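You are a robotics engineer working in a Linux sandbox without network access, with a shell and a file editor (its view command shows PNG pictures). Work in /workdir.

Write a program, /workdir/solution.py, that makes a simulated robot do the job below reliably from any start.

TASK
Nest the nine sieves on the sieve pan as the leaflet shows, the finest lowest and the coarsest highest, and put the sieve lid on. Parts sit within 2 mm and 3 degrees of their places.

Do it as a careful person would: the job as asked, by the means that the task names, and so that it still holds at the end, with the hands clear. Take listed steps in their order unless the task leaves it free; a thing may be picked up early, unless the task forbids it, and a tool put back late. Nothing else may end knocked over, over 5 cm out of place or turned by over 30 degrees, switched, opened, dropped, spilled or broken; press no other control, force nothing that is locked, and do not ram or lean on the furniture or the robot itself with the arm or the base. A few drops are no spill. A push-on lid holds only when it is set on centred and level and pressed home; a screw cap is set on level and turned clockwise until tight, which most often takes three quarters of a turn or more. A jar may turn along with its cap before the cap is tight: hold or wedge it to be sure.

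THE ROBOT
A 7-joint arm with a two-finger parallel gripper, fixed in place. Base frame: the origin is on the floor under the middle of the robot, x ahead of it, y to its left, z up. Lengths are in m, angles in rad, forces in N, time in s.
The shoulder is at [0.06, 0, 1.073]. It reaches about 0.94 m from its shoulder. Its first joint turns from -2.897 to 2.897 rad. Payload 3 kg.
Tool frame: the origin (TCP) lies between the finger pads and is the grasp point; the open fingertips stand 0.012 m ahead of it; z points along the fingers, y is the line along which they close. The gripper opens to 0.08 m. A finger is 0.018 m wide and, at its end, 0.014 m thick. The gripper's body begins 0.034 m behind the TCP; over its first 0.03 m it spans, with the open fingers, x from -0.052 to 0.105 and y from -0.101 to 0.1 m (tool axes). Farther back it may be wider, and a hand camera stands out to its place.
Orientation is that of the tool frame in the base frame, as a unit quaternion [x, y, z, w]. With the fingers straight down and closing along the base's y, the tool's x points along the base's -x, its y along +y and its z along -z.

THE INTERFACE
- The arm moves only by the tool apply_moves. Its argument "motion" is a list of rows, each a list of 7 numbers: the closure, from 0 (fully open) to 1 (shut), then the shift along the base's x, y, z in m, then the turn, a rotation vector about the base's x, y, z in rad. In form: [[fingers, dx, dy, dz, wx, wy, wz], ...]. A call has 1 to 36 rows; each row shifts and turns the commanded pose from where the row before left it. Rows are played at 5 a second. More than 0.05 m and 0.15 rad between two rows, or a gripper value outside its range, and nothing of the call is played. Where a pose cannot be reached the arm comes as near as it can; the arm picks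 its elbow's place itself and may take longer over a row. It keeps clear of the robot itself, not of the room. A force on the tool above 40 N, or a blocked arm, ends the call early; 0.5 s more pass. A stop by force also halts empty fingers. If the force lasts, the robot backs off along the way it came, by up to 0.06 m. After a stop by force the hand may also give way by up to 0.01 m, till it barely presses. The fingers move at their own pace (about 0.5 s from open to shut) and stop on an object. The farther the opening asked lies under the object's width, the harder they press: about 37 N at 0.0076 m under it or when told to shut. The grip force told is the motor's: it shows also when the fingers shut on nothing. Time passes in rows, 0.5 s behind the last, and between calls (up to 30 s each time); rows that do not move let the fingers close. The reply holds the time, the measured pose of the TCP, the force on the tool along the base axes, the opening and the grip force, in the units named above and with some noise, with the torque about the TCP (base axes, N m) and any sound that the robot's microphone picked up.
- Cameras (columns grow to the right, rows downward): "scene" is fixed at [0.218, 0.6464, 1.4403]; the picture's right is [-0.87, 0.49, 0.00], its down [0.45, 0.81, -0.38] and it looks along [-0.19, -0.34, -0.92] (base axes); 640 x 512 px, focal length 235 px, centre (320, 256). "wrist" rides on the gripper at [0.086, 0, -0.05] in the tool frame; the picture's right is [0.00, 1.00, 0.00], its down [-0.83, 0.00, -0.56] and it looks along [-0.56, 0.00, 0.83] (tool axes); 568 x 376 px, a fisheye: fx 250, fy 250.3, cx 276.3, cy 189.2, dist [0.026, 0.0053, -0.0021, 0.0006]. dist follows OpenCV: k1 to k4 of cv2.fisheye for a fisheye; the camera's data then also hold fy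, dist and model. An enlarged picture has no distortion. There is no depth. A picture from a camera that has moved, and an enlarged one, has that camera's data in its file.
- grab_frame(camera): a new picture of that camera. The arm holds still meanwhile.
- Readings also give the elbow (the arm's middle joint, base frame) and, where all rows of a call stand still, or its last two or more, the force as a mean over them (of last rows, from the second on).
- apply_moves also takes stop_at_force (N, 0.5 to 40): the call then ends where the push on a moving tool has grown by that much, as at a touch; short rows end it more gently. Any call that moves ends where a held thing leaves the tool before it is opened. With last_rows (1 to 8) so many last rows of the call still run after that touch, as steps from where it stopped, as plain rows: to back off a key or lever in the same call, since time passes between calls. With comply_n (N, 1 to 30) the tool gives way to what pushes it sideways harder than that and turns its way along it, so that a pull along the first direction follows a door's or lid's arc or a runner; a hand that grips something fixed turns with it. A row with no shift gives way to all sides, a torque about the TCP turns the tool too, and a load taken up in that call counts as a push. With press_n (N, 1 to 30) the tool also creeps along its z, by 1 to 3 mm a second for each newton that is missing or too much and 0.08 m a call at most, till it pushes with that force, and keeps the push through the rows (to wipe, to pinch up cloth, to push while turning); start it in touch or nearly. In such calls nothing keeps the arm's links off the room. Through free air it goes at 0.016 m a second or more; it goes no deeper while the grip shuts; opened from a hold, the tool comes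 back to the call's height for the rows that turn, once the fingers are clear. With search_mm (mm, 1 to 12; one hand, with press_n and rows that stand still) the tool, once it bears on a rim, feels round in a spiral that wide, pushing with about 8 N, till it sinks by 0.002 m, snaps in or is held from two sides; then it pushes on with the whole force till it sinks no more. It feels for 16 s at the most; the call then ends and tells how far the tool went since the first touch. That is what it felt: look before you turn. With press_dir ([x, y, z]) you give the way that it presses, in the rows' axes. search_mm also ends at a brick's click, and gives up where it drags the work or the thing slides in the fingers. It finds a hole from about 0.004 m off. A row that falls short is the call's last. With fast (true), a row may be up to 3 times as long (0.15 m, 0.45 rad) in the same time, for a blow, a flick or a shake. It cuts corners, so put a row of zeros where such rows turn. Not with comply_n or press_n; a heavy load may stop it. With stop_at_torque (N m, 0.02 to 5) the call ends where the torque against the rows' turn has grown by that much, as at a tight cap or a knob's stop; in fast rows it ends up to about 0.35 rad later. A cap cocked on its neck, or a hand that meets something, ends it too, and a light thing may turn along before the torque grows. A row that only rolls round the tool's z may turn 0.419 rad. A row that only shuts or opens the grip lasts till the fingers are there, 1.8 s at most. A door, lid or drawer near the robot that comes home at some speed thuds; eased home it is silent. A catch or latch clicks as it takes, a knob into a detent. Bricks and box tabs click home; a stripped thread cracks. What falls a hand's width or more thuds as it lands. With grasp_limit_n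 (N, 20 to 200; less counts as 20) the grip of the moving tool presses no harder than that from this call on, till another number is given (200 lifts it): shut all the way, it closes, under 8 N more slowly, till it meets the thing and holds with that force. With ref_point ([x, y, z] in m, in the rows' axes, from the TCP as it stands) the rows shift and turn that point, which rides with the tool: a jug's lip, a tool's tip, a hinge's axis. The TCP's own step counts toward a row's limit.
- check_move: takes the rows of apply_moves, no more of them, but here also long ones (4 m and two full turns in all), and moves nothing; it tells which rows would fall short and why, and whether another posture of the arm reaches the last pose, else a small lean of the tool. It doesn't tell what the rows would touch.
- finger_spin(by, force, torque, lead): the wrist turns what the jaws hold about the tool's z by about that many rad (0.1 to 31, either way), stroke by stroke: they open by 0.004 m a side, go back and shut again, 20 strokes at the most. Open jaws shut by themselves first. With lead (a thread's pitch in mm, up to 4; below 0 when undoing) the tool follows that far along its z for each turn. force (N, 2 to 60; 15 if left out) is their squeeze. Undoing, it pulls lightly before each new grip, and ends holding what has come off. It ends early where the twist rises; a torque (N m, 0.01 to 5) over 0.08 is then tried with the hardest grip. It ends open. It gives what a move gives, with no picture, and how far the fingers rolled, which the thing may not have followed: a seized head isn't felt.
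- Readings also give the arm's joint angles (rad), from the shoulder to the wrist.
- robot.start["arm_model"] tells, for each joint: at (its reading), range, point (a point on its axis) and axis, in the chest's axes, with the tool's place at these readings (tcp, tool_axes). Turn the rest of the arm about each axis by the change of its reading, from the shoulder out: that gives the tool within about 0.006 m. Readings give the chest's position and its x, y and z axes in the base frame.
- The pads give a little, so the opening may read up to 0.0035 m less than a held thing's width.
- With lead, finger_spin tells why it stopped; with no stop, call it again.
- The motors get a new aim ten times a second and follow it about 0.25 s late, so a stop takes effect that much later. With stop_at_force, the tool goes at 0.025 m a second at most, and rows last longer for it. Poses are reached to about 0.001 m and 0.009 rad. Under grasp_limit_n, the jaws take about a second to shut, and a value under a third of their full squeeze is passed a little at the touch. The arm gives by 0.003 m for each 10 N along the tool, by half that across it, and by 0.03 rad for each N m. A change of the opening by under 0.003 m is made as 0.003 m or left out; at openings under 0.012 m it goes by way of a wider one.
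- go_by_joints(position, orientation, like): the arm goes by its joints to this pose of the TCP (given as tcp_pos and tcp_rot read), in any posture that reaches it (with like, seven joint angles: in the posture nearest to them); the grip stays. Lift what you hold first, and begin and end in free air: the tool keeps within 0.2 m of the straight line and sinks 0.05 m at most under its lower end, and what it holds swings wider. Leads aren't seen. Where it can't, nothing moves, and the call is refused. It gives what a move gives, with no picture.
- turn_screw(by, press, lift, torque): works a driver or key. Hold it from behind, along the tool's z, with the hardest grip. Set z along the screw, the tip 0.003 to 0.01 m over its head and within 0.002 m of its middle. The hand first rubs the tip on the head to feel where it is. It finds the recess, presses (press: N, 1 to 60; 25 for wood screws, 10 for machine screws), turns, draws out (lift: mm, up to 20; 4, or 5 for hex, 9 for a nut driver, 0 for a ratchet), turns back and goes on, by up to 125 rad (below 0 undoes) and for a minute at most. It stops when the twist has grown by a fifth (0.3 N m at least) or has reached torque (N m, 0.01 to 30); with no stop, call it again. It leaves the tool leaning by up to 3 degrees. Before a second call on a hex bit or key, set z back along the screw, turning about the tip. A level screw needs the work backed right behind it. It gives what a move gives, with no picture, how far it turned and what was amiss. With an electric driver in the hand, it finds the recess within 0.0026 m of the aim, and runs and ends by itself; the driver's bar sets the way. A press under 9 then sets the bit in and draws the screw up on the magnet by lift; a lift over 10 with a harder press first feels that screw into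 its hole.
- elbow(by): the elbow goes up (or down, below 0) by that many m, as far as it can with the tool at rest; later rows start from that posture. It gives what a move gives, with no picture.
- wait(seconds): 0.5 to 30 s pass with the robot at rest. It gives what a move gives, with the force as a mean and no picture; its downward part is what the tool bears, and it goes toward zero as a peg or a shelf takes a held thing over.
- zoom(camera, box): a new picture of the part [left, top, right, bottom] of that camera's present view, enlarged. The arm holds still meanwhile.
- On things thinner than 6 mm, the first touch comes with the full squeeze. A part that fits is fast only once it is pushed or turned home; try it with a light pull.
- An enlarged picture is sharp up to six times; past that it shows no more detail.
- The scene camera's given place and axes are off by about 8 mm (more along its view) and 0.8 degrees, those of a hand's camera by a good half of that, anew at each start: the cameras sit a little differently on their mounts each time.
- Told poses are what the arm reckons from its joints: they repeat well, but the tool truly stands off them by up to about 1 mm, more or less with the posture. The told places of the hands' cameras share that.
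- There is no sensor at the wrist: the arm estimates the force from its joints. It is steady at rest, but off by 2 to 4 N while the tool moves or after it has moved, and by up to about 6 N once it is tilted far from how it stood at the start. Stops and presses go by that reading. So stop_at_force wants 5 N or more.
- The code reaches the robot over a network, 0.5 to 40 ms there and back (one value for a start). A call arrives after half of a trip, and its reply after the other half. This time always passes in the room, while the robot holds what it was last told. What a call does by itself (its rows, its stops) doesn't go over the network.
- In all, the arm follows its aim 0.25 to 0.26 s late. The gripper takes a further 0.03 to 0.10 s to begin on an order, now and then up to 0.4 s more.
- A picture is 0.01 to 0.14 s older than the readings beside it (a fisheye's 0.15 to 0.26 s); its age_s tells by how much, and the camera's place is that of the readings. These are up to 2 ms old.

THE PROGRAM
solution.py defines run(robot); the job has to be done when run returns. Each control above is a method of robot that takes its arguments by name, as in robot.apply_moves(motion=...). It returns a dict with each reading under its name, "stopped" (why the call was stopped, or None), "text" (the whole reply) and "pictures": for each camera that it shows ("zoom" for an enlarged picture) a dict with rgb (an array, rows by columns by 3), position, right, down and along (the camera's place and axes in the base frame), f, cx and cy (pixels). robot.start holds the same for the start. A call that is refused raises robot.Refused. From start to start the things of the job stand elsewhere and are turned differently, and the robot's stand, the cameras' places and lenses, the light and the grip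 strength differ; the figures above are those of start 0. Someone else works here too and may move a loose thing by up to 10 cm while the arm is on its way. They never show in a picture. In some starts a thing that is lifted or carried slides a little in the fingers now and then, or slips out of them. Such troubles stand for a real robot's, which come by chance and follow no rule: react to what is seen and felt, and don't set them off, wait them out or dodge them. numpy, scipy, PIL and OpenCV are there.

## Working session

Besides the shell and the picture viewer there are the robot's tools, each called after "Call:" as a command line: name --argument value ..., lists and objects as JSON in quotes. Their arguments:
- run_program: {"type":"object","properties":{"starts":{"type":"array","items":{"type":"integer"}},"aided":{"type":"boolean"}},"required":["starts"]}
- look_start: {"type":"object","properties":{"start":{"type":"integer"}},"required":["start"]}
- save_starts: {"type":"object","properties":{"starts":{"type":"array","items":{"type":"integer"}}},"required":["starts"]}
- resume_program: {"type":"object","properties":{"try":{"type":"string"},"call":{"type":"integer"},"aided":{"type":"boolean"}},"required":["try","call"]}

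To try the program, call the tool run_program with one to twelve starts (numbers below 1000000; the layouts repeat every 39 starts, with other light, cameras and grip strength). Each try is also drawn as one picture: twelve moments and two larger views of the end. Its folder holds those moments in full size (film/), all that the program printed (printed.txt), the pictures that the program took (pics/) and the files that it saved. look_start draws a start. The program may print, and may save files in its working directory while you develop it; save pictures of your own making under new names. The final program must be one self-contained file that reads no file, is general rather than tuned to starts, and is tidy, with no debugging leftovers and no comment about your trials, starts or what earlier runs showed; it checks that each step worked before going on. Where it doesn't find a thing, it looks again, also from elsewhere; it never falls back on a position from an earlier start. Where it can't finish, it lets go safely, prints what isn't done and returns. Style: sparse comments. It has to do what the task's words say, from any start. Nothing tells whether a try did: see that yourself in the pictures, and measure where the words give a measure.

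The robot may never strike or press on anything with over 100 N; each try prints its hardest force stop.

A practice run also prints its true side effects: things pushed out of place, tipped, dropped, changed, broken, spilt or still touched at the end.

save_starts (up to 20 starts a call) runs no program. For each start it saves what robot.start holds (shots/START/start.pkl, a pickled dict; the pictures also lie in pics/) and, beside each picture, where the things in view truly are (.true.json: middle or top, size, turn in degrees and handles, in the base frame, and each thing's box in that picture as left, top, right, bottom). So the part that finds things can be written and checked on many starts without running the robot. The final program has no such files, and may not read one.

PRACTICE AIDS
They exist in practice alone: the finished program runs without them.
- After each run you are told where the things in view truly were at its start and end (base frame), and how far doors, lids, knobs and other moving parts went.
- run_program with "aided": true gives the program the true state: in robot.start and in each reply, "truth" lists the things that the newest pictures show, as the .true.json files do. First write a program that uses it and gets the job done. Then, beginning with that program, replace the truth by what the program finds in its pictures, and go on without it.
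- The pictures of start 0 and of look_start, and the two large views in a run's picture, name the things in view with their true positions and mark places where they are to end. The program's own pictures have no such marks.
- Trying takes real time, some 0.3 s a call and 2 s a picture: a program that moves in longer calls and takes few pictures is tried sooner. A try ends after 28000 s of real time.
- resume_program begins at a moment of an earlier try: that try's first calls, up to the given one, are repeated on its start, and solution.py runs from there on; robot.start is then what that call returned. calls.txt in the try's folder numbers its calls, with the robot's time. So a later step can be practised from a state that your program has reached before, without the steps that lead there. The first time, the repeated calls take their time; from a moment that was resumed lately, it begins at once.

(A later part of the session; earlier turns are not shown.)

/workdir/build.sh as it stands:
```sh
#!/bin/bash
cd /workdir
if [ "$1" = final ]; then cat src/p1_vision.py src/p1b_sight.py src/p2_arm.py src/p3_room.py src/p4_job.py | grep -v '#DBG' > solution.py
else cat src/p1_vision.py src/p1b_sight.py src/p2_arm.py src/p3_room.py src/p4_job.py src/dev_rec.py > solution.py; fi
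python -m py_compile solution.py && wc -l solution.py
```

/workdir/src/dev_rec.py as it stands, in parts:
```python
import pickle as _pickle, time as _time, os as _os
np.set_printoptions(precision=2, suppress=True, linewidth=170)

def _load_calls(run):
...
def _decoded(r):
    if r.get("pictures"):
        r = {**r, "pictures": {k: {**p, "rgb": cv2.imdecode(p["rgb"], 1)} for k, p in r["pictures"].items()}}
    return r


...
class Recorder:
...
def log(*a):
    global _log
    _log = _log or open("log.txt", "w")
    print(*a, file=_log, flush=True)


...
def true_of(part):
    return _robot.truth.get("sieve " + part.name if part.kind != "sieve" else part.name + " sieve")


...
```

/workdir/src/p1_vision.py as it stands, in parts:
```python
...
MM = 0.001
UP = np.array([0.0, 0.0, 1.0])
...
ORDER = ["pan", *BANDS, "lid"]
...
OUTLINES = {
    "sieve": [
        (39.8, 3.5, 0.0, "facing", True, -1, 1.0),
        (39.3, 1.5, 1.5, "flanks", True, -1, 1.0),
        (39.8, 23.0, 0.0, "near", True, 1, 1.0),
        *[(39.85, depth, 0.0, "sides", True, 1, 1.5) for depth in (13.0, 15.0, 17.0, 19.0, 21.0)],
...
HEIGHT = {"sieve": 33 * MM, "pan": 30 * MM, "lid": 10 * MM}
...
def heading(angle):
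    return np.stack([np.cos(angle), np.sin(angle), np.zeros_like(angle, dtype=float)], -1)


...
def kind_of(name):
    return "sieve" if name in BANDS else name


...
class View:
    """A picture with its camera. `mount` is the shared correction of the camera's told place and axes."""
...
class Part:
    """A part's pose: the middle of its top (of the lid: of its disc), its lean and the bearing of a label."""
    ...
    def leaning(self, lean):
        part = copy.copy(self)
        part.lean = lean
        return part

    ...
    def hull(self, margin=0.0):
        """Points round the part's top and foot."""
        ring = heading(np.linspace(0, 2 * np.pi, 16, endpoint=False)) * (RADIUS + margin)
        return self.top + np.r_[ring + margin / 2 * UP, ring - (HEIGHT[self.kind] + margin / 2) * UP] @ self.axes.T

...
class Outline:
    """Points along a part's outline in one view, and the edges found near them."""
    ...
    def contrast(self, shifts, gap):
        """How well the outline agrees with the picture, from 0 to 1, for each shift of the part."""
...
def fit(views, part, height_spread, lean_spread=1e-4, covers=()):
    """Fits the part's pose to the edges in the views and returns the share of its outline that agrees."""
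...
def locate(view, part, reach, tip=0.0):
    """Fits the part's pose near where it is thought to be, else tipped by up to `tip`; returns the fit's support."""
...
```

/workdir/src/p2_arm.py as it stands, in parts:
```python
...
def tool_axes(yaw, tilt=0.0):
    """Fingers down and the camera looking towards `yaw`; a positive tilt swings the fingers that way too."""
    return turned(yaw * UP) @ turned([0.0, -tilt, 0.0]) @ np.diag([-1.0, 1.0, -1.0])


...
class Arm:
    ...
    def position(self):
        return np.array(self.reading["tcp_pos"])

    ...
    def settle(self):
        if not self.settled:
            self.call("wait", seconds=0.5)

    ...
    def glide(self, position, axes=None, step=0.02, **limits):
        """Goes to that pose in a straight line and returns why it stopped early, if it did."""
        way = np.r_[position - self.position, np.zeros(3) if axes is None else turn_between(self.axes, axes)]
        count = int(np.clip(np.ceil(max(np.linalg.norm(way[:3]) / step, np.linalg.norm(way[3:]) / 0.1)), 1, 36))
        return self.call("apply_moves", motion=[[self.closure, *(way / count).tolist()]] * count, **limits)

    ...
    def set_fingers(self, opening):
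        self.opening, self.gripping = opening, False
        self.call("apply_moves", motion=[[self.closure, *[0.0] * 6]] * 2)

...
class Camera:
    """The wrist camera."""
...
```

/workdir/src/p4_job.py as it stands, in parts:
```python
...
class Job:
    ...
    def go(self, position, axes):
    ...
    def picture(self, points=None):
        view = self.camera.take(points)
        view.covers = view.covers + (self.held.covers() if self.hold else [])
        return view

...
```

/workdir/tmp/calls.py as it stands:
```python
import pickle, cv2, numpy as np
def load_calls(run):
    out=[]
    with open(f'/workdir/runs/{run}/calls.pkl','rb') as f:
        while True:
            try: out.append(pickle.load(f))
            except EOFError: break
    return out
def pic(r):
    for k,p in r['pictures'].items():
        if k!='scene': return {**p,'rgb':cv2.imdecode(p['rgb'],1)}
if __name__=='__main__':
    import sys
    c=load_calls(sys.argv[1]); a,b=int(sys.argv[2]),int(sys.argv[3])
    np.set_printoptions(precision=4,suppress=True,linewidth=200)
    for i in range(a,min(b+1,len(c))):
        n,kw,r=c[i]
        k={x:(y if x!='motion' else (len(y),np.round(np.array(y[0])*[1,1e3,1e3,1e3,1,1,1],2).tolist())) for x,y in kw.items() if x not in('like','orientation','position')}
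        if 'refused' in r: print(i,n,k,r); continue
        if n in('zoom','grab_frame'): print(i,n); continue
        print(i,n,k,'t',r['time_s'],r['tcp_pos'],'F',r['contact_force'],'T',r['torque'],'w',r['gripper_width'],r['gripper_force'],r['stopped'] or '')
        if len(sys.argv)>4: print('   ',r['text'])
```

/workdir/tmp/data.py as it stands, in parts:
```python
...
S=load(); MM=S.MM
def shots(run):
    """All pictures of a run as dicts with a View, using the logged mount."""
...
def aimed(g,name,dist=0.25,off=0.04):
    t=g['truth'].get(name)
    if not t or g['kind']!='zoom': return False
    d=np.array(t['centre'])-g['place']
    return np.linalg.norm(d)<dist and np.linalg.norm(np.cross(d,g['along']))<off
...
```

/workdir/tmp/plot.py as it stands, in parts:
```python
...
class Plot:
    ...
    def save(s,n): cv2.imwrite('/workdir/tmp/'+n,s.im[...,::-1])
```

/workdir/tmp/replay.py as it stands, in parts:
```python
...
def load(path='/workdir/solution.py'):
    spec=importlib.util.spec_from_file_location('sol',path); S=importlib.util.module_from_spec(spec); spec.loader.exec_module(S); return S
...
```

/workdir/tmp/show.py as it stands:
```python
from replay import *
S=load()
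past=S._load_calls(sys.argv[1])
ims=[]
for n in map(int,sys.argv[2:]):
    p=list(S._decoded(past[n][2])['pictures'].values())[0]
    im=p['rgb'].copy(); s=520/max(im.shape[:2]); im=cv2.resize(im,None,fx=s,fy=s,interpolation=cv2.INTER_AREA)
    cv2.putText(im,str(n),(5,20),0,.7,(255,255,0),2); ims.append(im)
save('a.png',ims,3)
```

```bash
cd /workdir && ls shots/22 shots/22/*/ | head; f=$(ls shots/22/*/*.true.json shots/22/*.true.json 2>/dev/null| head -1); head -c 400 $f; python - <<'EOF'
import glob,json,numpy as np,pickle
rows=[]
for s in range(39):
    T={}
    for f in glob.glob(f'shots/{s}/**/*.true.json',recursive=True):
        j=json.load(open(f)); j=j if isinstance(j,list) else [v for v in j.values() if isinstance(v,list) and v and isinstance(v[0],dict)]
        j=j[0] if j and isinstance(j[0],list) else j
        for t in j:
            if 'sieve' in t.get('name',''): T[t['name']]=t
    r={n:np.hypot(t['centre'][0]-.06,t['centre'][1]) for n,t in T.items() if 'leaflet' not in n and 'centre' in t}
    o=sorted(r,key=r.get)
    if len(o)>1: rows.append('%d: %s %.3f %.3f pan %.2f'%(s,o[-1][:4],r[o[-1]],r[o[-2]],r.get('sieve pan',0)))
print(' | '.join(rows))
m=pickle.load(open('shots/22/start.pkl','rb'))['arm_model']
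np.set_printoptions(precision=3,suppress=True)
print(np.array(m['range']).T)
EOF
```

```text
shots/22:
pics
start.pkl

shots/22/pics/:
000_scene.json
000_scene.png
000_scene.true.json
000_wrist.json
000_wrist.png
{"time_s": 0.0, "things": [{"name": "sieve pan", "centre": [0.727, 0.165, 0.755], "size": [0.081, 0.08, 0.03], "yaw": -122.0, "tilt": 0, "foot_top_z": [0.74, 0.77], "box": [203, 217, 237, 248]}, {"name": "black sieve", "centre": [0.753, -0.226, 0.756], "size": [0.081, 0.08, 0.033], "yaw": 178.0, "tilt": 0, "foot_top_z": [0.74, 0.773], "box": [235, 114, 262, 139]}, {"name": "pink sieve", "centre": 0: blue 0.857 0.736 pan 0.53 | 1: blue 0.806 0.746 pan 0.56 | 2: blue 0.752 0.745 pan 0.65 | 3: blue 0.775 0.711 pan 0.60 | 4: blue 0.874 0.781 pan 0.67 | 5: purp 0.685 0.671 pan 0.46 | 6: blue 0.755 0.676 pan 0.62 | 7: blue 0.877 0.714 pan 0.55 | 8: blue 0.748 0.639 pan 0.48 | 9: blue 0.862 0.805 pan 0.56 | 10: blue 0.825 0.780 pan 0.66 | 11: gree 0.646 0.625 pan 0.34 | 12: blue 0.813 0.759 pan 0.59 | 13: blue 0.772 0.712 pan 0.71 | 14: blue 0.806 0.783 pan 0.60 | 15: blue 0.762 0.716 pan 0.52 | 16: blue 0.770 0.667 pan 0.53 | 17: blue 0.767 0.709 pan 0.58 | 18: gree 0.640 0.608 pan 0.38 | 19: gree 0.754 0.678 pan 0.40 | 20: blue 0.699 0.654 pan 0.40 | 21: blue 0.814 0.772 pan 0.65 | 22: blue 0.879 0.807 pan 0.69 | 23: blue 0.740 0.652 pan 0.55 | 24: yell 0.814 0.813 pan 0.65 | 25: blue 0.727 0.722 pan 0.43 | 26: pink 0.750 0.697 pan 0.61 | 27: purp 0.697 0.688 pan 0.61 | 28: blue 0.621 0.614 pan 0.59 | 29: blue 0.776 0.769 pan 0.57 | 30: blue 0.831 0.716 pan 0.71 | 31: blue 0.729 0.660 pan 0.45 | 32: purp 0.795 0.745 pan 0.45 | 33: blue 0.774 0.712 pan 0.58 | 34: blue 0.879 0.801 pan 0.59 | 35: blue 0.808 0.772 pan 0.50 | 36: teal 0.682 0.682 pan 0.40 | 37: red  0.830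 0.783 pan 0.64 | 38: blue 0.770 0.692 pan 0.47
[[-2.862 -1.728 -2.862  0.105 -2.862 -0.576 -3.648]
 [ 2.862  1.728  2.862  3.037  2.862  3.124  2.077]]
```

```bash
cd /workdir/tmp && cat > t22.py <<'EOF'
from data import *
ims=[]
for g in shots('018_start7'):
    if g['n']>355 and g['n']<520 and aimed(g,'green sieve',1.0,.03):
        v=g['view'](); ims.append(cv2.resize(v.rgb.astype(np.uint8),(400,400))); print(g['n'],end=' ')
save('a.png',ims[:6],3)
EOF
python t22.py
```

```text
Traceback (most recent call last):
  File "/workdir/tmp/t22.py", line 6, in <module>
    save('a.png',ims[:6],3)
    ~~~~^^^^^^^^^^^^^^^^^^^
  File "/workdir/tmp/replay.py", line 28, in save
    h=max(i.shape[0] for i in ims); w=max(i.shape[1] for i in ims)
ValueError: max() iterable argument is empty
```

View /workdir/tmp/a.png

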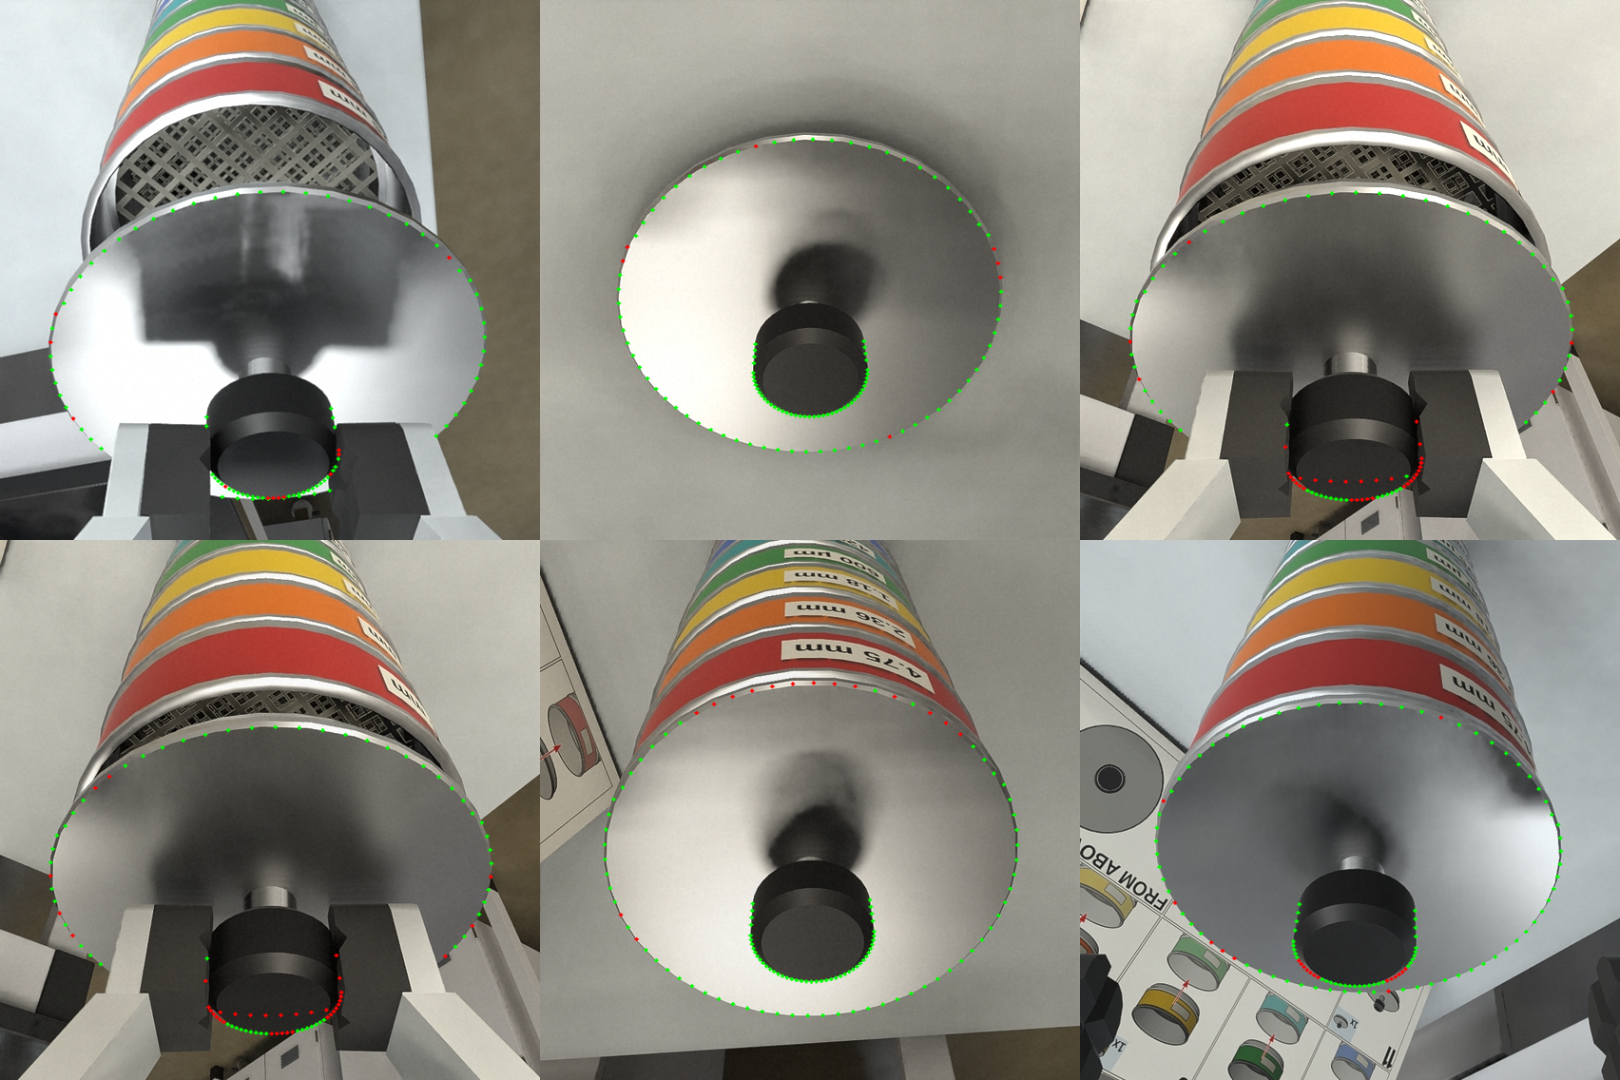

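```bash
cd /workdir && cat > src/dev_exp_base.py <<'EOF'


def dev_job(robot, run):
    """A job set up from the truth, for experiments that resume an earlier try."""
    import re
    global _robot
    past = _load_calls(run)
    rec = _robot = Recorder(robot)
    rec.start = _decoded(past[0][2])
    job = Job(rec)
    job.arm.reading = robot.start
    job.arm.settled = False
    line = re.findall(r'calibrated bench (\S+) mount \[(.*)\]', open(f'/workdir/runs/{run}/log.txt').read())[0]
    job.camera.mount[:] = np.array(line[1].split(), float) * MM
    job.room.bench, job.calibrated = float(line[0]) * MM, True
    truth = {}
    for _, _, r in past:
        if r.get("time_s", 0) > robot.start["time_s"] + 0.01:
            break
        truth.update({t["name"]: t for t in r.get("truth") or []})
    rec.truth = truth
    tops = []
    for name in ORDER:
        t = true_of(Part(name, [0, 0, 0]))
        part = Part(name, [*t["centre"][:2], t["foot_top_z"][0] + HEIGHT[kind_of(name)]], None if name == "lid" else np.radians(t["yaw"] - 90))
        if name == "pan" or t["foot_top_z"][0] > 0.76:
            job.room.stack.append(part)
        else:
            job.room.loose[name] = part
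    first = [t["centre"][:2] for _, _, r in past[:80] for t in r.get("truth") or [] if t["name"].endswith(" sieve")]
    job.area, job.middle = Delaunay(first), np.r_[(np.min(first, 0) + np.max(first, 0)) / 2, 0.773]
    return job
EOF
cat > tmp/e1.py <<'EOF'


def run(robot):
    job = dev_job(robot, "018_start7")
    arm = job.arm
    g = job.room.loose["green"]
    for yaw, back in ((np.radians(10), 0.03), (np.radians(-60), 0.03)):
        job.go(g.top - back * heading(yaw) + 0.05 * UP, tool_axes(yaw))
        job.picture(g.hull(6 * MM))
    axes = tool_axes(np.radians(-60))
    job.go(g.top + 0.04 * UP, axes)
    arm.set_fingers(0.0)
    arm.glide(g.top + 0.02 * UP, axes)
    print(arm.glide(g.top - 0.005 * UP, axes, 1 * MM, stop_at_force=6))
    arm.settle()
    print(arm.position, arm.position[2] - 0.0145)
    job.picture(g.hull(6 * MM))
    arm.glide(g.top + 0.05 * UP, axes)
EOF
cat > exp.sh <<'EOF'
#!/bin/bash
cd /workdir; cat src/p1_vision.py src/p1b_sight.py src/p2_arm.py src/p3_room.py src/p4_job.py src/dev_rec.py src/dev_exp_base.py $1 > solution.py; python -m py_compile solution.py
EOF
chmod +x exp.sh; sed -i 's/precision=2, suppress/precision=2, suppress/' src/dev_rec.py; sed -i 's/print(arm.position, arm.position\[2\] - 0.0145)/print(arm.position * 1000)/' tmp/e1.py; ./exp.sh tmp/e1.py
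```

```text
(no output)
```

Call:
resume_program --try "018_start7" --call 358 --aided true

```text
start 7: the program crashed; ended at 380 s after 3 calls; force stops 0; side effects: none; picture: runs/020_start7/film.png
truly, at the start (base frame, m): sieve pan middle [0.43, 0.413, 0.755], turned 58.0 degrees; black sieve middle [0.639, 0.246, 0.756], turned -57.0 degrees; pink sieve middle [0.266, 0.461, 0.756], turned -42.0 degrees; purple sieve middle [0.623, 0.412, 0.756], turned -16.0 degrees; blue sieve middle [0.439, 0.791, 0.756], turned -159.0 degrees; teal sieve middle [0.316, 0.325, 0.756], turned -140.0 degrees; green sieve middle [0.498, 0.564, 0.756], turned -156.0 degrees; yellow sieve middle [0.466, 0.27, 0.756], turned 82.0 degrees; orange sieve middle [0.213, 0.565, 0.756], turned -47.0 degrees; red sieve middle [0.352, 0.521, 0.756], turned -52.0 degrees; sieve lid middle [0.548, 0.177, 0.754], turned -61.0 degrees; blue lead middle [0.731, -0.052, 0.743]; yellow lead middle [0.791, 0.008, 0.743]; blue plug middle [0.798, -0.149, 0.747], turned 46.0 degrees; blue plug middle [0.828, -0.119, 0.747], turned -136.0 degrees
truly, at the end (base frame, m): 
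truly, parts that move: height gauge probe slides from 0 (shut) to 75 (open) mm: 0 at the start, 0 to 0 on the way, 0 at the end
Traceback (most recent call last):
  File "solution.py", line 1489, in run
    job.go(g.top - back * heading(yaw) + 0.05 * UP, tool_axes(yaw))
    ~~~~~~^^^^^^^^^^^^^^^^^^^^^^^^^^^^^^^^^^^^^^^^^^^^^^^^^^^^^^^^^
  File "solution.py", line 852, in go
    raise Trouble("a pose is out of reach")
<run_path>.Trouble: a pose is out of reach
```

```bash
cd /workdir && sed -i 's/np.radians(-60)/np.radians(50)/g' tmp/e1.py && ./exp.sh tmp/e1.py
```

```text
(no output)
```

Call:
resume_program --try "018_start7" --call 358 --aided true

```text
start 7: the program ran to its end; ended at 393 s after 13 calls; force stops 0; side effects: none; picture: runs/021_start7/film.png
truly, at the start (base frame, m): sieve pan middle [0.43, 0.413, 0.755], turned 58.0 degrees; black sieve middle [0.639, 0.246, 0.756], turned -57.0 degrees; pink sieve middle [0.266, 0.461, 0.756], turned -42.0 degrees; purple sieve middle [0.623, 0.412, 0.756], turned -16.0 degrees; blue sieve middle [0.439, 0.791, 0.756], turned -159.0 degrees; teal sieve middle [0.316, 0.325, 0.756], turned -140.0 degrees; green sieve middle [0.498, 0.564, 0.756], turned -156.0 degrees; yellow sieve middle [0.466, 0.27, 0.756], turned 82.0 degrees; orange sieve middle [0.213, 0.565, 0.756], turned -47.0 degrees; red sieve middle [0.352, 0.521, 0.756], turned -52.0 degrees; sieve lid middle [0.548, 0.177, 0.754], turned -61.0 degrees; blue lead middle [0.731, -0.052, 0.743]; yellow lead middle [0.791, 0.008, 0.743]; blue plug middle [0.798, -0.149, 0.747], turned 46.0 degrees; blue plug middle [0.828, -0.119, 0.747], turned -136.0 degrees
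truly, at the end (base frame, m): 
stopped in row 16: the force on the tool changed by as much as was asked; the commanded pose now lies on the row's line, as far along as the tool got
[457.8 628.7 780.1]
```

```bash
cd /workdir && python tmp/calls.py 021_start7 1 14 | grep -n zoom | tr '\n' ' '; python tmp/show.py 021_start7 3 6 12
```

```text
3:3 zoom 6:6 zoom 12:12 zoom 
```

View /workdir/tmp/a.png

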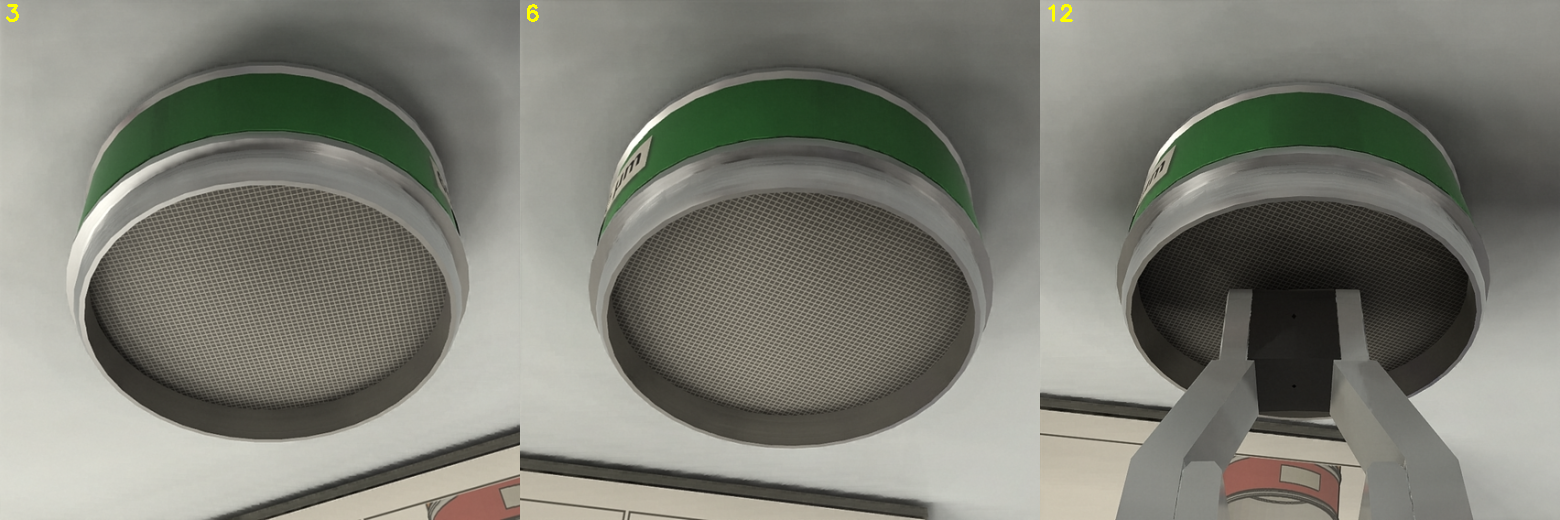

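```bash
cd /workdir && ./build.sh >/dev/null && cd tmp && cat > t23.py <<'EOF'
from data import *
past=S._load_calls('021_start7'); first=S._load_calls('018_start7')[0][2]
class R: start=S._decoded(first)
arm=S.Arm(R); cam=S.Camera(arm); mount=np.array([-0.03,-2.38,-9.95,7.14,-2.13,1.45])*MM
for n in (3,6):
    arm.reading=past[n-1][2]; v=S.View(list(S._decoded(past[n][2])['pictures'].values())[0],mount); v.told_place=arm.position+v.told_axes@cam.turn.T@cam.offset
    p=S.Part('green',[.457,.629,.766]); base=list(S.OUTLINES['sieve'])
    q=p.leaning(p.lean); print('as sieve',S.locate(v,q,6*MM),q.top/MM,np.degrees(q.lean))
    S.OUTLINES['sieve']=base[:-1]; s=S.locate(v,p,4*MM); print(s,p.top/MM,np.degrees(p.lean))
    p.lean=p.lean*0; S.fit([v],p,3*MM); print(p.top/MM)
    d=(p.top[2]-.773)/MM
    for arc,bg in (('near',-1),('far',1)):
        out=[]
        for r in np.arange(34.5,39,.25):
            S.OUTLINES['sieve']=[(r,d,0.0,arc,False,bg,1.0)]; out.append(S.Outline(v,p).contrast(np.zeros((1,3)),.2*MM)[0])
        print(arc,np.array(out))
    S.OUTLINES['sieve']=base
EOF
python t23.py
```

```text
as sieve 0.6684901531728668 [457.18 629.96 765.75] [-0.2   0.78]
0.8076923076923077 [456.85 629.93 766.34] [-0.04  0.61]
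[456.45 629.91 767.14]
near [0.37 0.53 0.74 0.57 0.15 0.27 0.5  0.39 0.13 0.1  0.06 0.07 0.1  0.12 0.18 0.18 0.14 0.14]
far [0.06 0.08 0.21 0.59 0.75 0.59 0.44 0.43 0.52 0.51 0.39 0.24 0.15 0.11 0.07 0.06 0.06 0.06]
as sieve 0.6575492341356676 [456.64 630.54 766.11] [-0.55  0.46]
0.823076923076923 [456.46 630.3  766.67] [-0.37  0.26]
[456.3  630.07 767.21]
near [0.34 0.48 0.63 0.35 0.11 0.33 0.47 0.28 0.15 0.1  0.1  0.09 0.08 0.15 0.14 0.09 0.1  0.12]
far [0.05 0.05 0.14 0.33 0.56 0.57 0.49 0.49 0.56 0.6  0.5  0.35 0.22 0.12 0.09 0.06 0.06 0.06]
```

```bash
cd /workdir && ls && ls src tmp runs && cat build.sh && wc -l src/*
```

```text
__pycache__
build.sh
exp.sh
pics
runs
shots
solution.py
src
src_v1
start0
tmp
runs:
002_start1
004_start3
005_start3
006_start3
007_start10
007_start15
007_start17
007_start20
007_start21
007_start27
007_start3
007_start34
008_start10
009_start0
009_start15
009_start20
009_start27
009_start5
009_start8
010_start0
010_start15
010_start20
010_start8
011_start8
012_start8
013_start8
014_start8
015_start15
015_start20
016_start15
016_start20
017_start15
018_start0
018_start1
018_start2
018_start4
018_start6
018_start7
019_start11
019_start12
019_start13
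019_start14
019_start16
019_start18
019_start19
019_start22
019_start23
019_start24
019_start25
019_start9
020_start7
021_start7

src:
dev_exp_base.py
dev_rec.py
p1_vision.py
p1b_sight.py
p2_arm.py
p3_room.py
p4_job.py

tmp:
a.jpg
a.png
a.py
b.jpg
b.png
base.py
cal0.py
cal1.py
calls.py
chain.pkl
data.py
det0.py
drift.py
e1.py
env.py
exp_clear.py
fit0.py
fit1.py
fit2.py
fit3.py
id0.py
id1.py
id2.py
inspect.pkl
ld.py
m0.jpg
m1.jpg
m2.jpg
m3.jpg
mont.py
mounts.pkl
mt.py
near.py
obs.pkl
panlid.pkl
panpos.pkl
plan0.py
plot.py
prof.py
replay.py
resume.txt
show.py
sol_018.py
sol_019.py
st0.py
st1.py
stat.py
sum.sh
t1.py
t10.py
t11.py
t12.py
t13.py
t14.py
t15.py
t16.py
t17.py
t18.py
t19.py
t2.py
t20.py
t21.py
t22.py
t23.py
t3.py
t4.py
t5.py
t6.py
t7.py
t8.py
t9.py
vis.py
#!/bin/bash
cd /workdir
if [ "$1" = final ]; then cat src/p1_vision.py src/p1b_sight.py src/p2_arm.py src/p3_room.py src/p4_job.py | grep -v '#DBG' > solution.py
else cat src/p1_vision.py src/p1b_sight.py src/p2_arm.py src/p3_room.py src/p4_job.py src/dev_rec.py > solution.py; fi
python -m py_compile solution.py && wc -l solution.py
   32 src/dev_exp_base.py
  111 src/dev_rec.py
  343 src/p1_vision.py
  202 src/p1b_sight.py
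  155 src/p2_arm.py
   93 src/p3_room.py
  545 src/p4_job.py
 1481 total
```

```bash
cd /workdir && cat src/p1_vision.py
```

```text
"""Nests nine test sieves on their pan, finest first and labels in line, and puts the lid on."""
import copy

import cv2
import numpy as np
from scipy import ndimage
from scipy.cluster.hierarchy import fclusterdata
from scipy.optimize import least_squares, linear_sum_assignment
from scipy.spatial import Delaunay, cKDTree
from scipy.spatial.transform import Rotation

MM = 0.001
UP = np.array([0.0, 0.0, 1.0])
CELL = 2 * MM

# Band colours in the leaflet's order, finest mesh first, as shares of the bench's brightness.
BANDS = {
    "black": (0.29, 0.29, 0.29),
    "pink": (0.87, 0.56, 0.67),
    "purple": (0.43, 0.32, 0.56),
    "blue": (0.32, 0.40, 0.64),
    "teal": (0.31, 0.58, 0.59),
    "green": (0.32, 0.52, 0.34),
    "yellow": (0.84, 0.76, 0.28),
    "orange": (0.86, 0.47, 0.28),
    "red": (0.74, 0.31, 0.31),
}
METAL = (0.65, 0.65, 0.65)
ORDER = ["pan", *BANDS, "lid"]

# Outlines of the parts as rings: radius, depth under the top and the outline's distance from the ring
# (mm), the arc that shows, whether it borders on paint, which way its background lies, and its weight.
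OUTLINES = {
    "sieve": [
        (39.8, 3.5, 0.0, "facing", True, -1, 1.0),
        (39.3, 1.5, 1.5, "flanks", True, -1, 1.0),
        (39.8, 23.0, 0.0, "near", True, 1, 1.0),
        *[(39.85, depth, 0.0, "sides", True, 1, 1.5) for depth in (13.0, 15.0, 17.0, 19.0, 21.0)],
        (39.3, 1.5, 1.5, "far", False, 1, 0.6),
    ],
    "pan": [(39.4, 1.2, 1.4, "far", False, 1, 1.0), (39.4, 1.2, -1.4, "near", False, -1, 1.0)],
    "lid": [
        (39.9, 0.0, 0.0, "near", False, -1, 1.0),
        (39.95, 0.7, 0.5, "far", False, 1, 1.0),
        (10.9, -9.4, 0.0, "near", True, 1, 0.7),
        (9.8, -17.0, 1.2, "far", True, 1, 0.3),
        *[(10.95, depth, 0.0, "sides", True, 1, 1.0) for depth in (-11.0, -13.0, -15.0)],
    ],
}
HEIGHT = {"sieve": 33 * MM, "pan": 30 * MM, "lid": 10 * MM}
RADIUS = 40.6 * MM
SKIRT = 7 * MM  # how deep a part sinks into the one below
PLAY = 0.6 * MM  # how far off centre it can sit there
KNOB_HEIGHT = 19 * MM
BENCH_GUESS = 0.74

READABLE = 0.17  # least cosine between a wall's normal and the line of sight

FULL_OPENING = 80 * MM
GRIP_DEPTH = 7 * MM  # of the tool point under a sieve's rim
OPENING = {"pan": 24 * MM, "sieve": 24 * MM, "lid": 44 * MM}
RIM_OPENING = 64.5 * MM  # puts both fingertips over a rim
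FINGERTIP = 12.5 * MM  # ahead of the tool point at that opening
TOUCH_HEIGHT = 15.9 * MM  # of the tool point over the bench when the shut fingers rest in the pan
PRESSES = {"sieve": (16.0, 26.0, 32.0), "lid": (27.0, 32.0, 32.0)}
QUARTERS = np.radians([0, 90, 180, 270])
# Places to survey the bench from: back from its middle and to the side (m), the tool's turn and tilt (rad).
STATIONS = [(0.12, 0.17, -0.75, -0.2), (0.05, 0.0, 0.0, 0.2), (0.12, -0.17, 0.75, -0.2)]
SPREADS = (1.0, 1.5, 0.7)
HOVER = 50 * MM
ROOMY, TIGHT = 25 * MM, 7 * MM  # gaps to other things: as good as any, and the least that will do
LEAST_BEND = 0.72  # of the elbow, rad
# Slices of a finger: place along the tool, the middle's distance from the pad's face, radius (mm).
FINGER = [(11, 7, 9), (6, 7, 9.5), (1, 7.5, 10), (-4, 8, 10), (-9, 9, 10.5), (-14, 11, 11), (-19, 14, 12), (-24, 17, 13),
          (-29, 19, 14)]


def wrap(angle, low=-np.pi):
    return (angle - low) % (2 * np.pi) + low


def heading(angle):
    return np.stack([np.cos(angle), np.sin(angle), np.zeros_like(angle, dtype=float)], -1)


def bearing(vector):
    return np.arctan2(vector[..., 1], vector[..., 0])


def span(vector):
    return np.hypot(vector[..., 0], vector[..., 1])


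def turned(rotation_vector):
    return cv2.Rodrigues(np.asarray(rotation_vector, float))[0]


def kind_of(name):
    return "sieve" if name in BANDS else name


def title(name):
    return f"the {name} sieve" if name in BANDS else f"the {name}"


class View:
    """A picture with its camera. `mount` is the shared correction of the camera's told place and axes."""

    def __init__(self, picture, mount=None):
        self.picture = picture
        self.mount = np.zeros(6) if mount is None else mount
        self.rgb = np.asarray(picture["rgb"], np.float32)
        self.told_place = np.array(picture["position"], float)
        u, _, v = np.linalg.svd(np.column_stack([picture[k] for k in ("right", "down", "along")]))
        self.told_axes = u @ v
        self.fisheye = picture.get("model") == "fisheye"
        self.focus = np.array([picture["f"], picture.get("fy", picture["f"])])
        self.middle = np.array([picture["cx"], picture["cy"]]) - 0.5
        self.covers = []

    @property
    def place(self):
        return self.told_place + self.told_axes @ self.mount[:3]

    @property
    def axes(self):
        return self.told_axes @ turned(self.mount[3:])

    def bent(self, angle):
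        return angle * np.polyval([*self.picture["dist"][::-1], 1.0], angle * angle)

    def project(self, points):
        local = (points - self.place) @ self.axes
        if self.fisheye:
            off = span(local) + 1e-12
            scale = self.bent(np.arctan2(off, local[..., 2])) / off
        else:
            scale = 1 / np.maximum(local[..., 2], 1e-4)
        return self.middle + self.focus * local[..., :2] * scale[..., None]

    def shows(self, pixels):
        rows, columns = self.rgb.shape[:2]
        inside = (pixels > 1).all(-1) & (pixels < [columns - 2, rows - 2]).all(-1)
        return inside & (span(pixels - self.middle) < 1.08 * self.focus[0]) if self.fisheye else inside

    def sample(self, image, pixels):
        return cv2.remap(image, pixels.astype(np.float32), None, cv2.INTER_LINEAR, borderMode=cv2.BORDER_REPLICATE)

    def pixels_per_metre(self, point):
        ray = point - self.place
        return self.focus[0] / (np.linalg.norm(ray) if self.fisheye else ray @ self.axes[:, 2])


class Part:
    """A part's pose: the middle of its top (of the lid: of its disc), its lean and the bearing of a label."""

    def __init__(self, name, top, label=None):
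        self.name, self.kind = name, kind_of(name)
        self.top, self.lean, self.label = np.array(top, float), np.zeros(2), label

    @property
    def axes(self):
        return turned([*self.lean, 0.0])

    def leaning(self, lean):
        part = copy.copy(self)
        part.lean = lean
        return part

    def moved(self, turn, shift):
        part = Part(self.name, turn @ self.top + shift)
        axis = turn @ self.axes[:, 2]
        part.lean = np.cross(UP, axis)[:2] / np.sinc(np.arctan2(span(axis), axis[2]) / np.pi)
        if self.label is not None:
            part.label = bearing(part.axes.T @ turn @ self.axes @ heading(self.label))
        return part

    def hull(self, margin=0.0):
        """Points round the part's top and foot."""
        ring = heading(np.linspace(0, 2 * np.pi, 16, endpoint=False)) * (RADIUS + margin)
        return self.top + np.r_[ring + margin / 2 * UP, ring - (HEIGHT[self.kind] + margin / 2) * UP] @ self.axes.T

    def covers(self):
        """Discs that stand for what the part hides."""
        flange = HEIGHT[self.kind] - SKIRT
        discs = [(1.5 * MM, 41.2 * MM), (flange / 2, 40.5 * MM), (flange, 41.2 * MM), (HEIGHT[self.kind], 38.5 * MM)]
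        return [(self.top - depth * self.axes[:, 2], radius) for depth, radius in discs]


def paint_weights(name):
    """Colour weights under which the part's paint stands out from metal and bench."""
    if name in ("black", "lid", "pan"):
        return np.full(3, -1 / 3)
    colour = np.array(BANDS[name]) - np.mean(BANDS[name])
    return colour / np.linalg.norm(colour)


class Outline:
    """Points along a part's outline in one view, and the edges found near them."""

    def __init__(self, view, part, covers=(), count=72):
        self.view, self.part = view, part
        towards = view.place - part.top
        angles = (np.arange(count) + 0.5) * 2 * np.pi / count - np.pi
        rows = []
        for radius, depth, offset, arc, painted, background, weight in OUTLINES[part.kind]:
            # The rim's bead hides the top of the paint, except where the wall faces the camera.
            tangent, bare = np.arccos(np.minimum((radius * MM + np.array([0, 0.64]) * towards[2]) / max(span(towards), MM), 1))
            low, high = {"near": (0, tangent), "facing": (0, bare), "flanks": (bare, tangent - 0.3),
                         "far": (tangent, np.pi), "sides": (0, 0)}[arc]
            shown = [-tangent, tangent] if arc == "sides" and tangent else angles[(abs(angles) > low) & (abs(angles) < high)]
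            rows += [(bearing(towards) + a, radius * MM, depth * MM, offset * MM, painted, background, weight) for a in shown]
        self.rows = np.array(rows)
        points, _ = self.model(part.top, part.lean)
        clear = view.shows(view.project(points))
        clear &= (self.rows[:, 2] < 4 * MM) | ~hidden(view, points, [(part.top - 1.5 * MM * UP, 41.1 * MM)])
        self.rows = self.rows[clear & ~hidden(view, points, [*covers, *view.covers])]

    def model(self, top, lean):
        angle, radius, depth, offset = self.rows[:, :4].T[:, :, None]
        axes = turned([*lean, 0.0])
        points = top + (heading(angle[:, 0]) * radius - UP * depth) @ axes.T
        normals = np.cross(heading(angle[:, 0] + np.pi / 2) @ axes.T, self.view.place - points)
        normals /= np.linalg.norm(normals, axis=1, keepdims=True)
        return points + normals * offset, normals * self.rows[:, 5:6]

    def contrast(self, shifts, gap):
        """How well the outline agrees with the picture, from 0 to 1, for each shift of the part."""
        view, painted = self.view, self.rows[:, 4] > 0
        points, normals = self.model(self.part.top, self.part.lean)
        scale = view.pixels_per_metre(self.part.top)
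        gap = max(gap, 1 / scale)
        image = cv2.GaussianBlur(view.rgb, (0, 0), 0.5 * gap * scale)
        inner, outer = (view.sample(image, view.project(points + shifts[:, None] + way * gap * normals)) for way in (-1, 1))
        step = np.where(painted, (inner - outer) @ paint_weights(self.part.name), abs((inner - outer).mean(-1)))
        return step / (abs(step) + 20) @ self.rows[:, 6] / max(self.rows[:, 6].sum(), 1)

    def find_edges(self, reach):
        view, painted = self.view, self.rows[:, 4:5] > 0
        points, normals = self.model(self.part.top, self.part.lean)
        step = 0.5 / view.pixels_per_metre(self.part.top)
        count = int(max(reach / step, 2.5)) + 6
        offsets = np.arange(count, -count - 1, -1) * step
        along = heading(self.rows[:, 0] + np.pi / 2)
        lines = points[:, None] + normals[:, None] * offsets[:, None]
        colours = np.mean([view.sample(view.rgb, view.project(lines + k * 0.6 * MM * along[:, None])) for k in (-1, 0, 1)], 0)
        slope = ndimage.gaussian_filter1d(colours, 1.5, axis=1, order=1)[:, 4:-4]
        slope = np.where(painted, slope @ paint_weights(self.part.name), abs(slope.mean(-1)))
        before, here, after = slope[:, :-2], slope[:, 1:-1], slope[:, 2:]
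        # Highlights run beside the edges of bare metal, so there the first edge after the background counts.
        least = np.maximum(here.max(1, keepdims=True) * np.where(painted, 0.99, 0.25), 1.0)
        peaks = (here >= before) & (here > after) & (here >= least)
        at = np.arange(len(peaks)), peaks.argmax(1)
        fraction = 0.5 * (before[at] - after[at]) / np.minimum(before[at] - 2 * here[at] + after[at], -1e-6)
        found = points + normals * (offsets[5:-5][at[1]] - np.clip(fraction, -1, 1) * step)[:, None]
        self.rays = (found - view.place) @ view.axes
        self.rays /= np.linalg.norm(self.rays, axis=1, keepdims=True)
        self.weights = self.rows[:, 6] * peaks.any(1) * abs(here[at]) / (abs(here[at]) + 2)
        self.tolerance = 0.08 * MM + 0.4 * step

    def errors(self, top, lean):
        """The edges' distances from the outline at that pose, in units of their usual scatter."""
        points, normals = self.model(top, lean)
        sight = points - self.view.place
        seen = self.rays @ self.view.axes.T * np.linalg.norm(sight, axis=1, keepdims=True)
        return ((seen - sight) * normals).sum(1) / self.tolerance

    def support(self):
        agrees = (self.weights > 0) & (abs(self.errors(self.part.top, self.part.lean)) < 2.5)
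        return self.rows[agrees, 6].sum() / max(self.rows[:, 6].sum(), 10)


def hidden(view, points, discs):
    """Which points lie behind any of the level discs (middle, radius)."""
    result = np.zeros(points.shape[:-1], bool)
    for middle, radius in discs:
        share = (middle[2] - points[..., 2]) / (view.place[2] - points[..., 2])
        result |= (share > 0) & (span(points + share[..., None] * (view.place - points) - middle) < radius)
    return result


def grid(reach, step):
    ticks = np.arange(-reach, reach + step / 2, step) if reach else np.zeros(1)
    return np.stack(np.meshgrid(ticks, ticks, [0.0]), -1).reshape(-1, 3)


def align(view, part, reach, rise=0.0, covers=()):
    """Shifts the part to where its outline suits the view best; `rise` is the range along the line of sight."""
    while True:
        step = max(reach / 6, 0.4 * MM)
        sight = view.place - part.top
        lifts = np.linspace(-rise, rise, 7 if rise else 1)[:, None] * sight / sight[2]
        shifts = (grid(reach, step) + lifts[:, None]).reshape(-1, 3)
        outline = Outline(view, part, covers, 48)
        if len(outline.rows) < 15:
            return 0.0
        score = outline.contrast(shifts, 0.7 * step)
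        part.top = part.top + shifts[score.argmax()]
        if step <= 0.4 * MM:
            return score.max()
        reach, rise = 1.6 * step, rise * 0.6


def robust(errors, weights):
    return np.sign(errors) * np.sqrt(np.log1p(errors * errors)) * weights


def fit(views, part, height_spread, lean_spread=1e-4, covers=()):
    """Fits the part's pose to the edges in the views and returns the share of its outline that agrees."""
    expected = np.r_[part.top[2], part.lean]
    for reach in (1.2 * MM, 0.8 * MM, 0.5 * MM):
        outlines = [Outline(view, part, covers) for view in views]
        if not any(len(o.rows) for o in outlines):
            return 0.0
        outlines = [o for o in outlines if len(o.rows)]
        for o in outlines:
            o.find_edges(reach)

        def errors(change):
            top, lean = part.top + change[:3] * MM, part.lean + change[3:] / 40
            drift = (np.r_[top[2], lean] - expected) / [height_spread, lean_spread, lean_spread]
            return np.concatenate([drift, 0.05 * change, *[robust(o.errors(top, lean), o.weights) for o in outlines]])

        change = least_squares(errors, np.zeros(5), xtol=1e-3, max_nfev=25).x
        part.top, part.lean = part.top + change[:3] * MM, part.lean + change[3:] / 40
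    return np.mean([o.support() for o in outlines])


def locate(view, part, reach, tip=0.0):
    """Fits the part's pose near where it is thought to be, else tipped by up to `tip`; returns the fit's support."""
    best, most = part, 0.0
    for size in np.r_[0.0, np.arange(0.1, tip, 0.12)]:
        trials = [part.leaning(part.lean + size * heading(way)[:2]) for way in np.arange(8 if size else 1) * np.pi / 4]
        spread = reach + (8 * MM if size else 0.0)
        trial = trials[np.argmax([align(view, trial, spread, 0.7 * spread) for trial in trials])]
        for _ in range(2 if size else 1):
            support = fit([view], trial, 3 * MM, 0.05)
        if support > most + (0.08 if size else 0.0):
            best, most = trial, support
        if most > 0.7:
            break
    part.top, part.lean = best.top, best.lean
    return most
```

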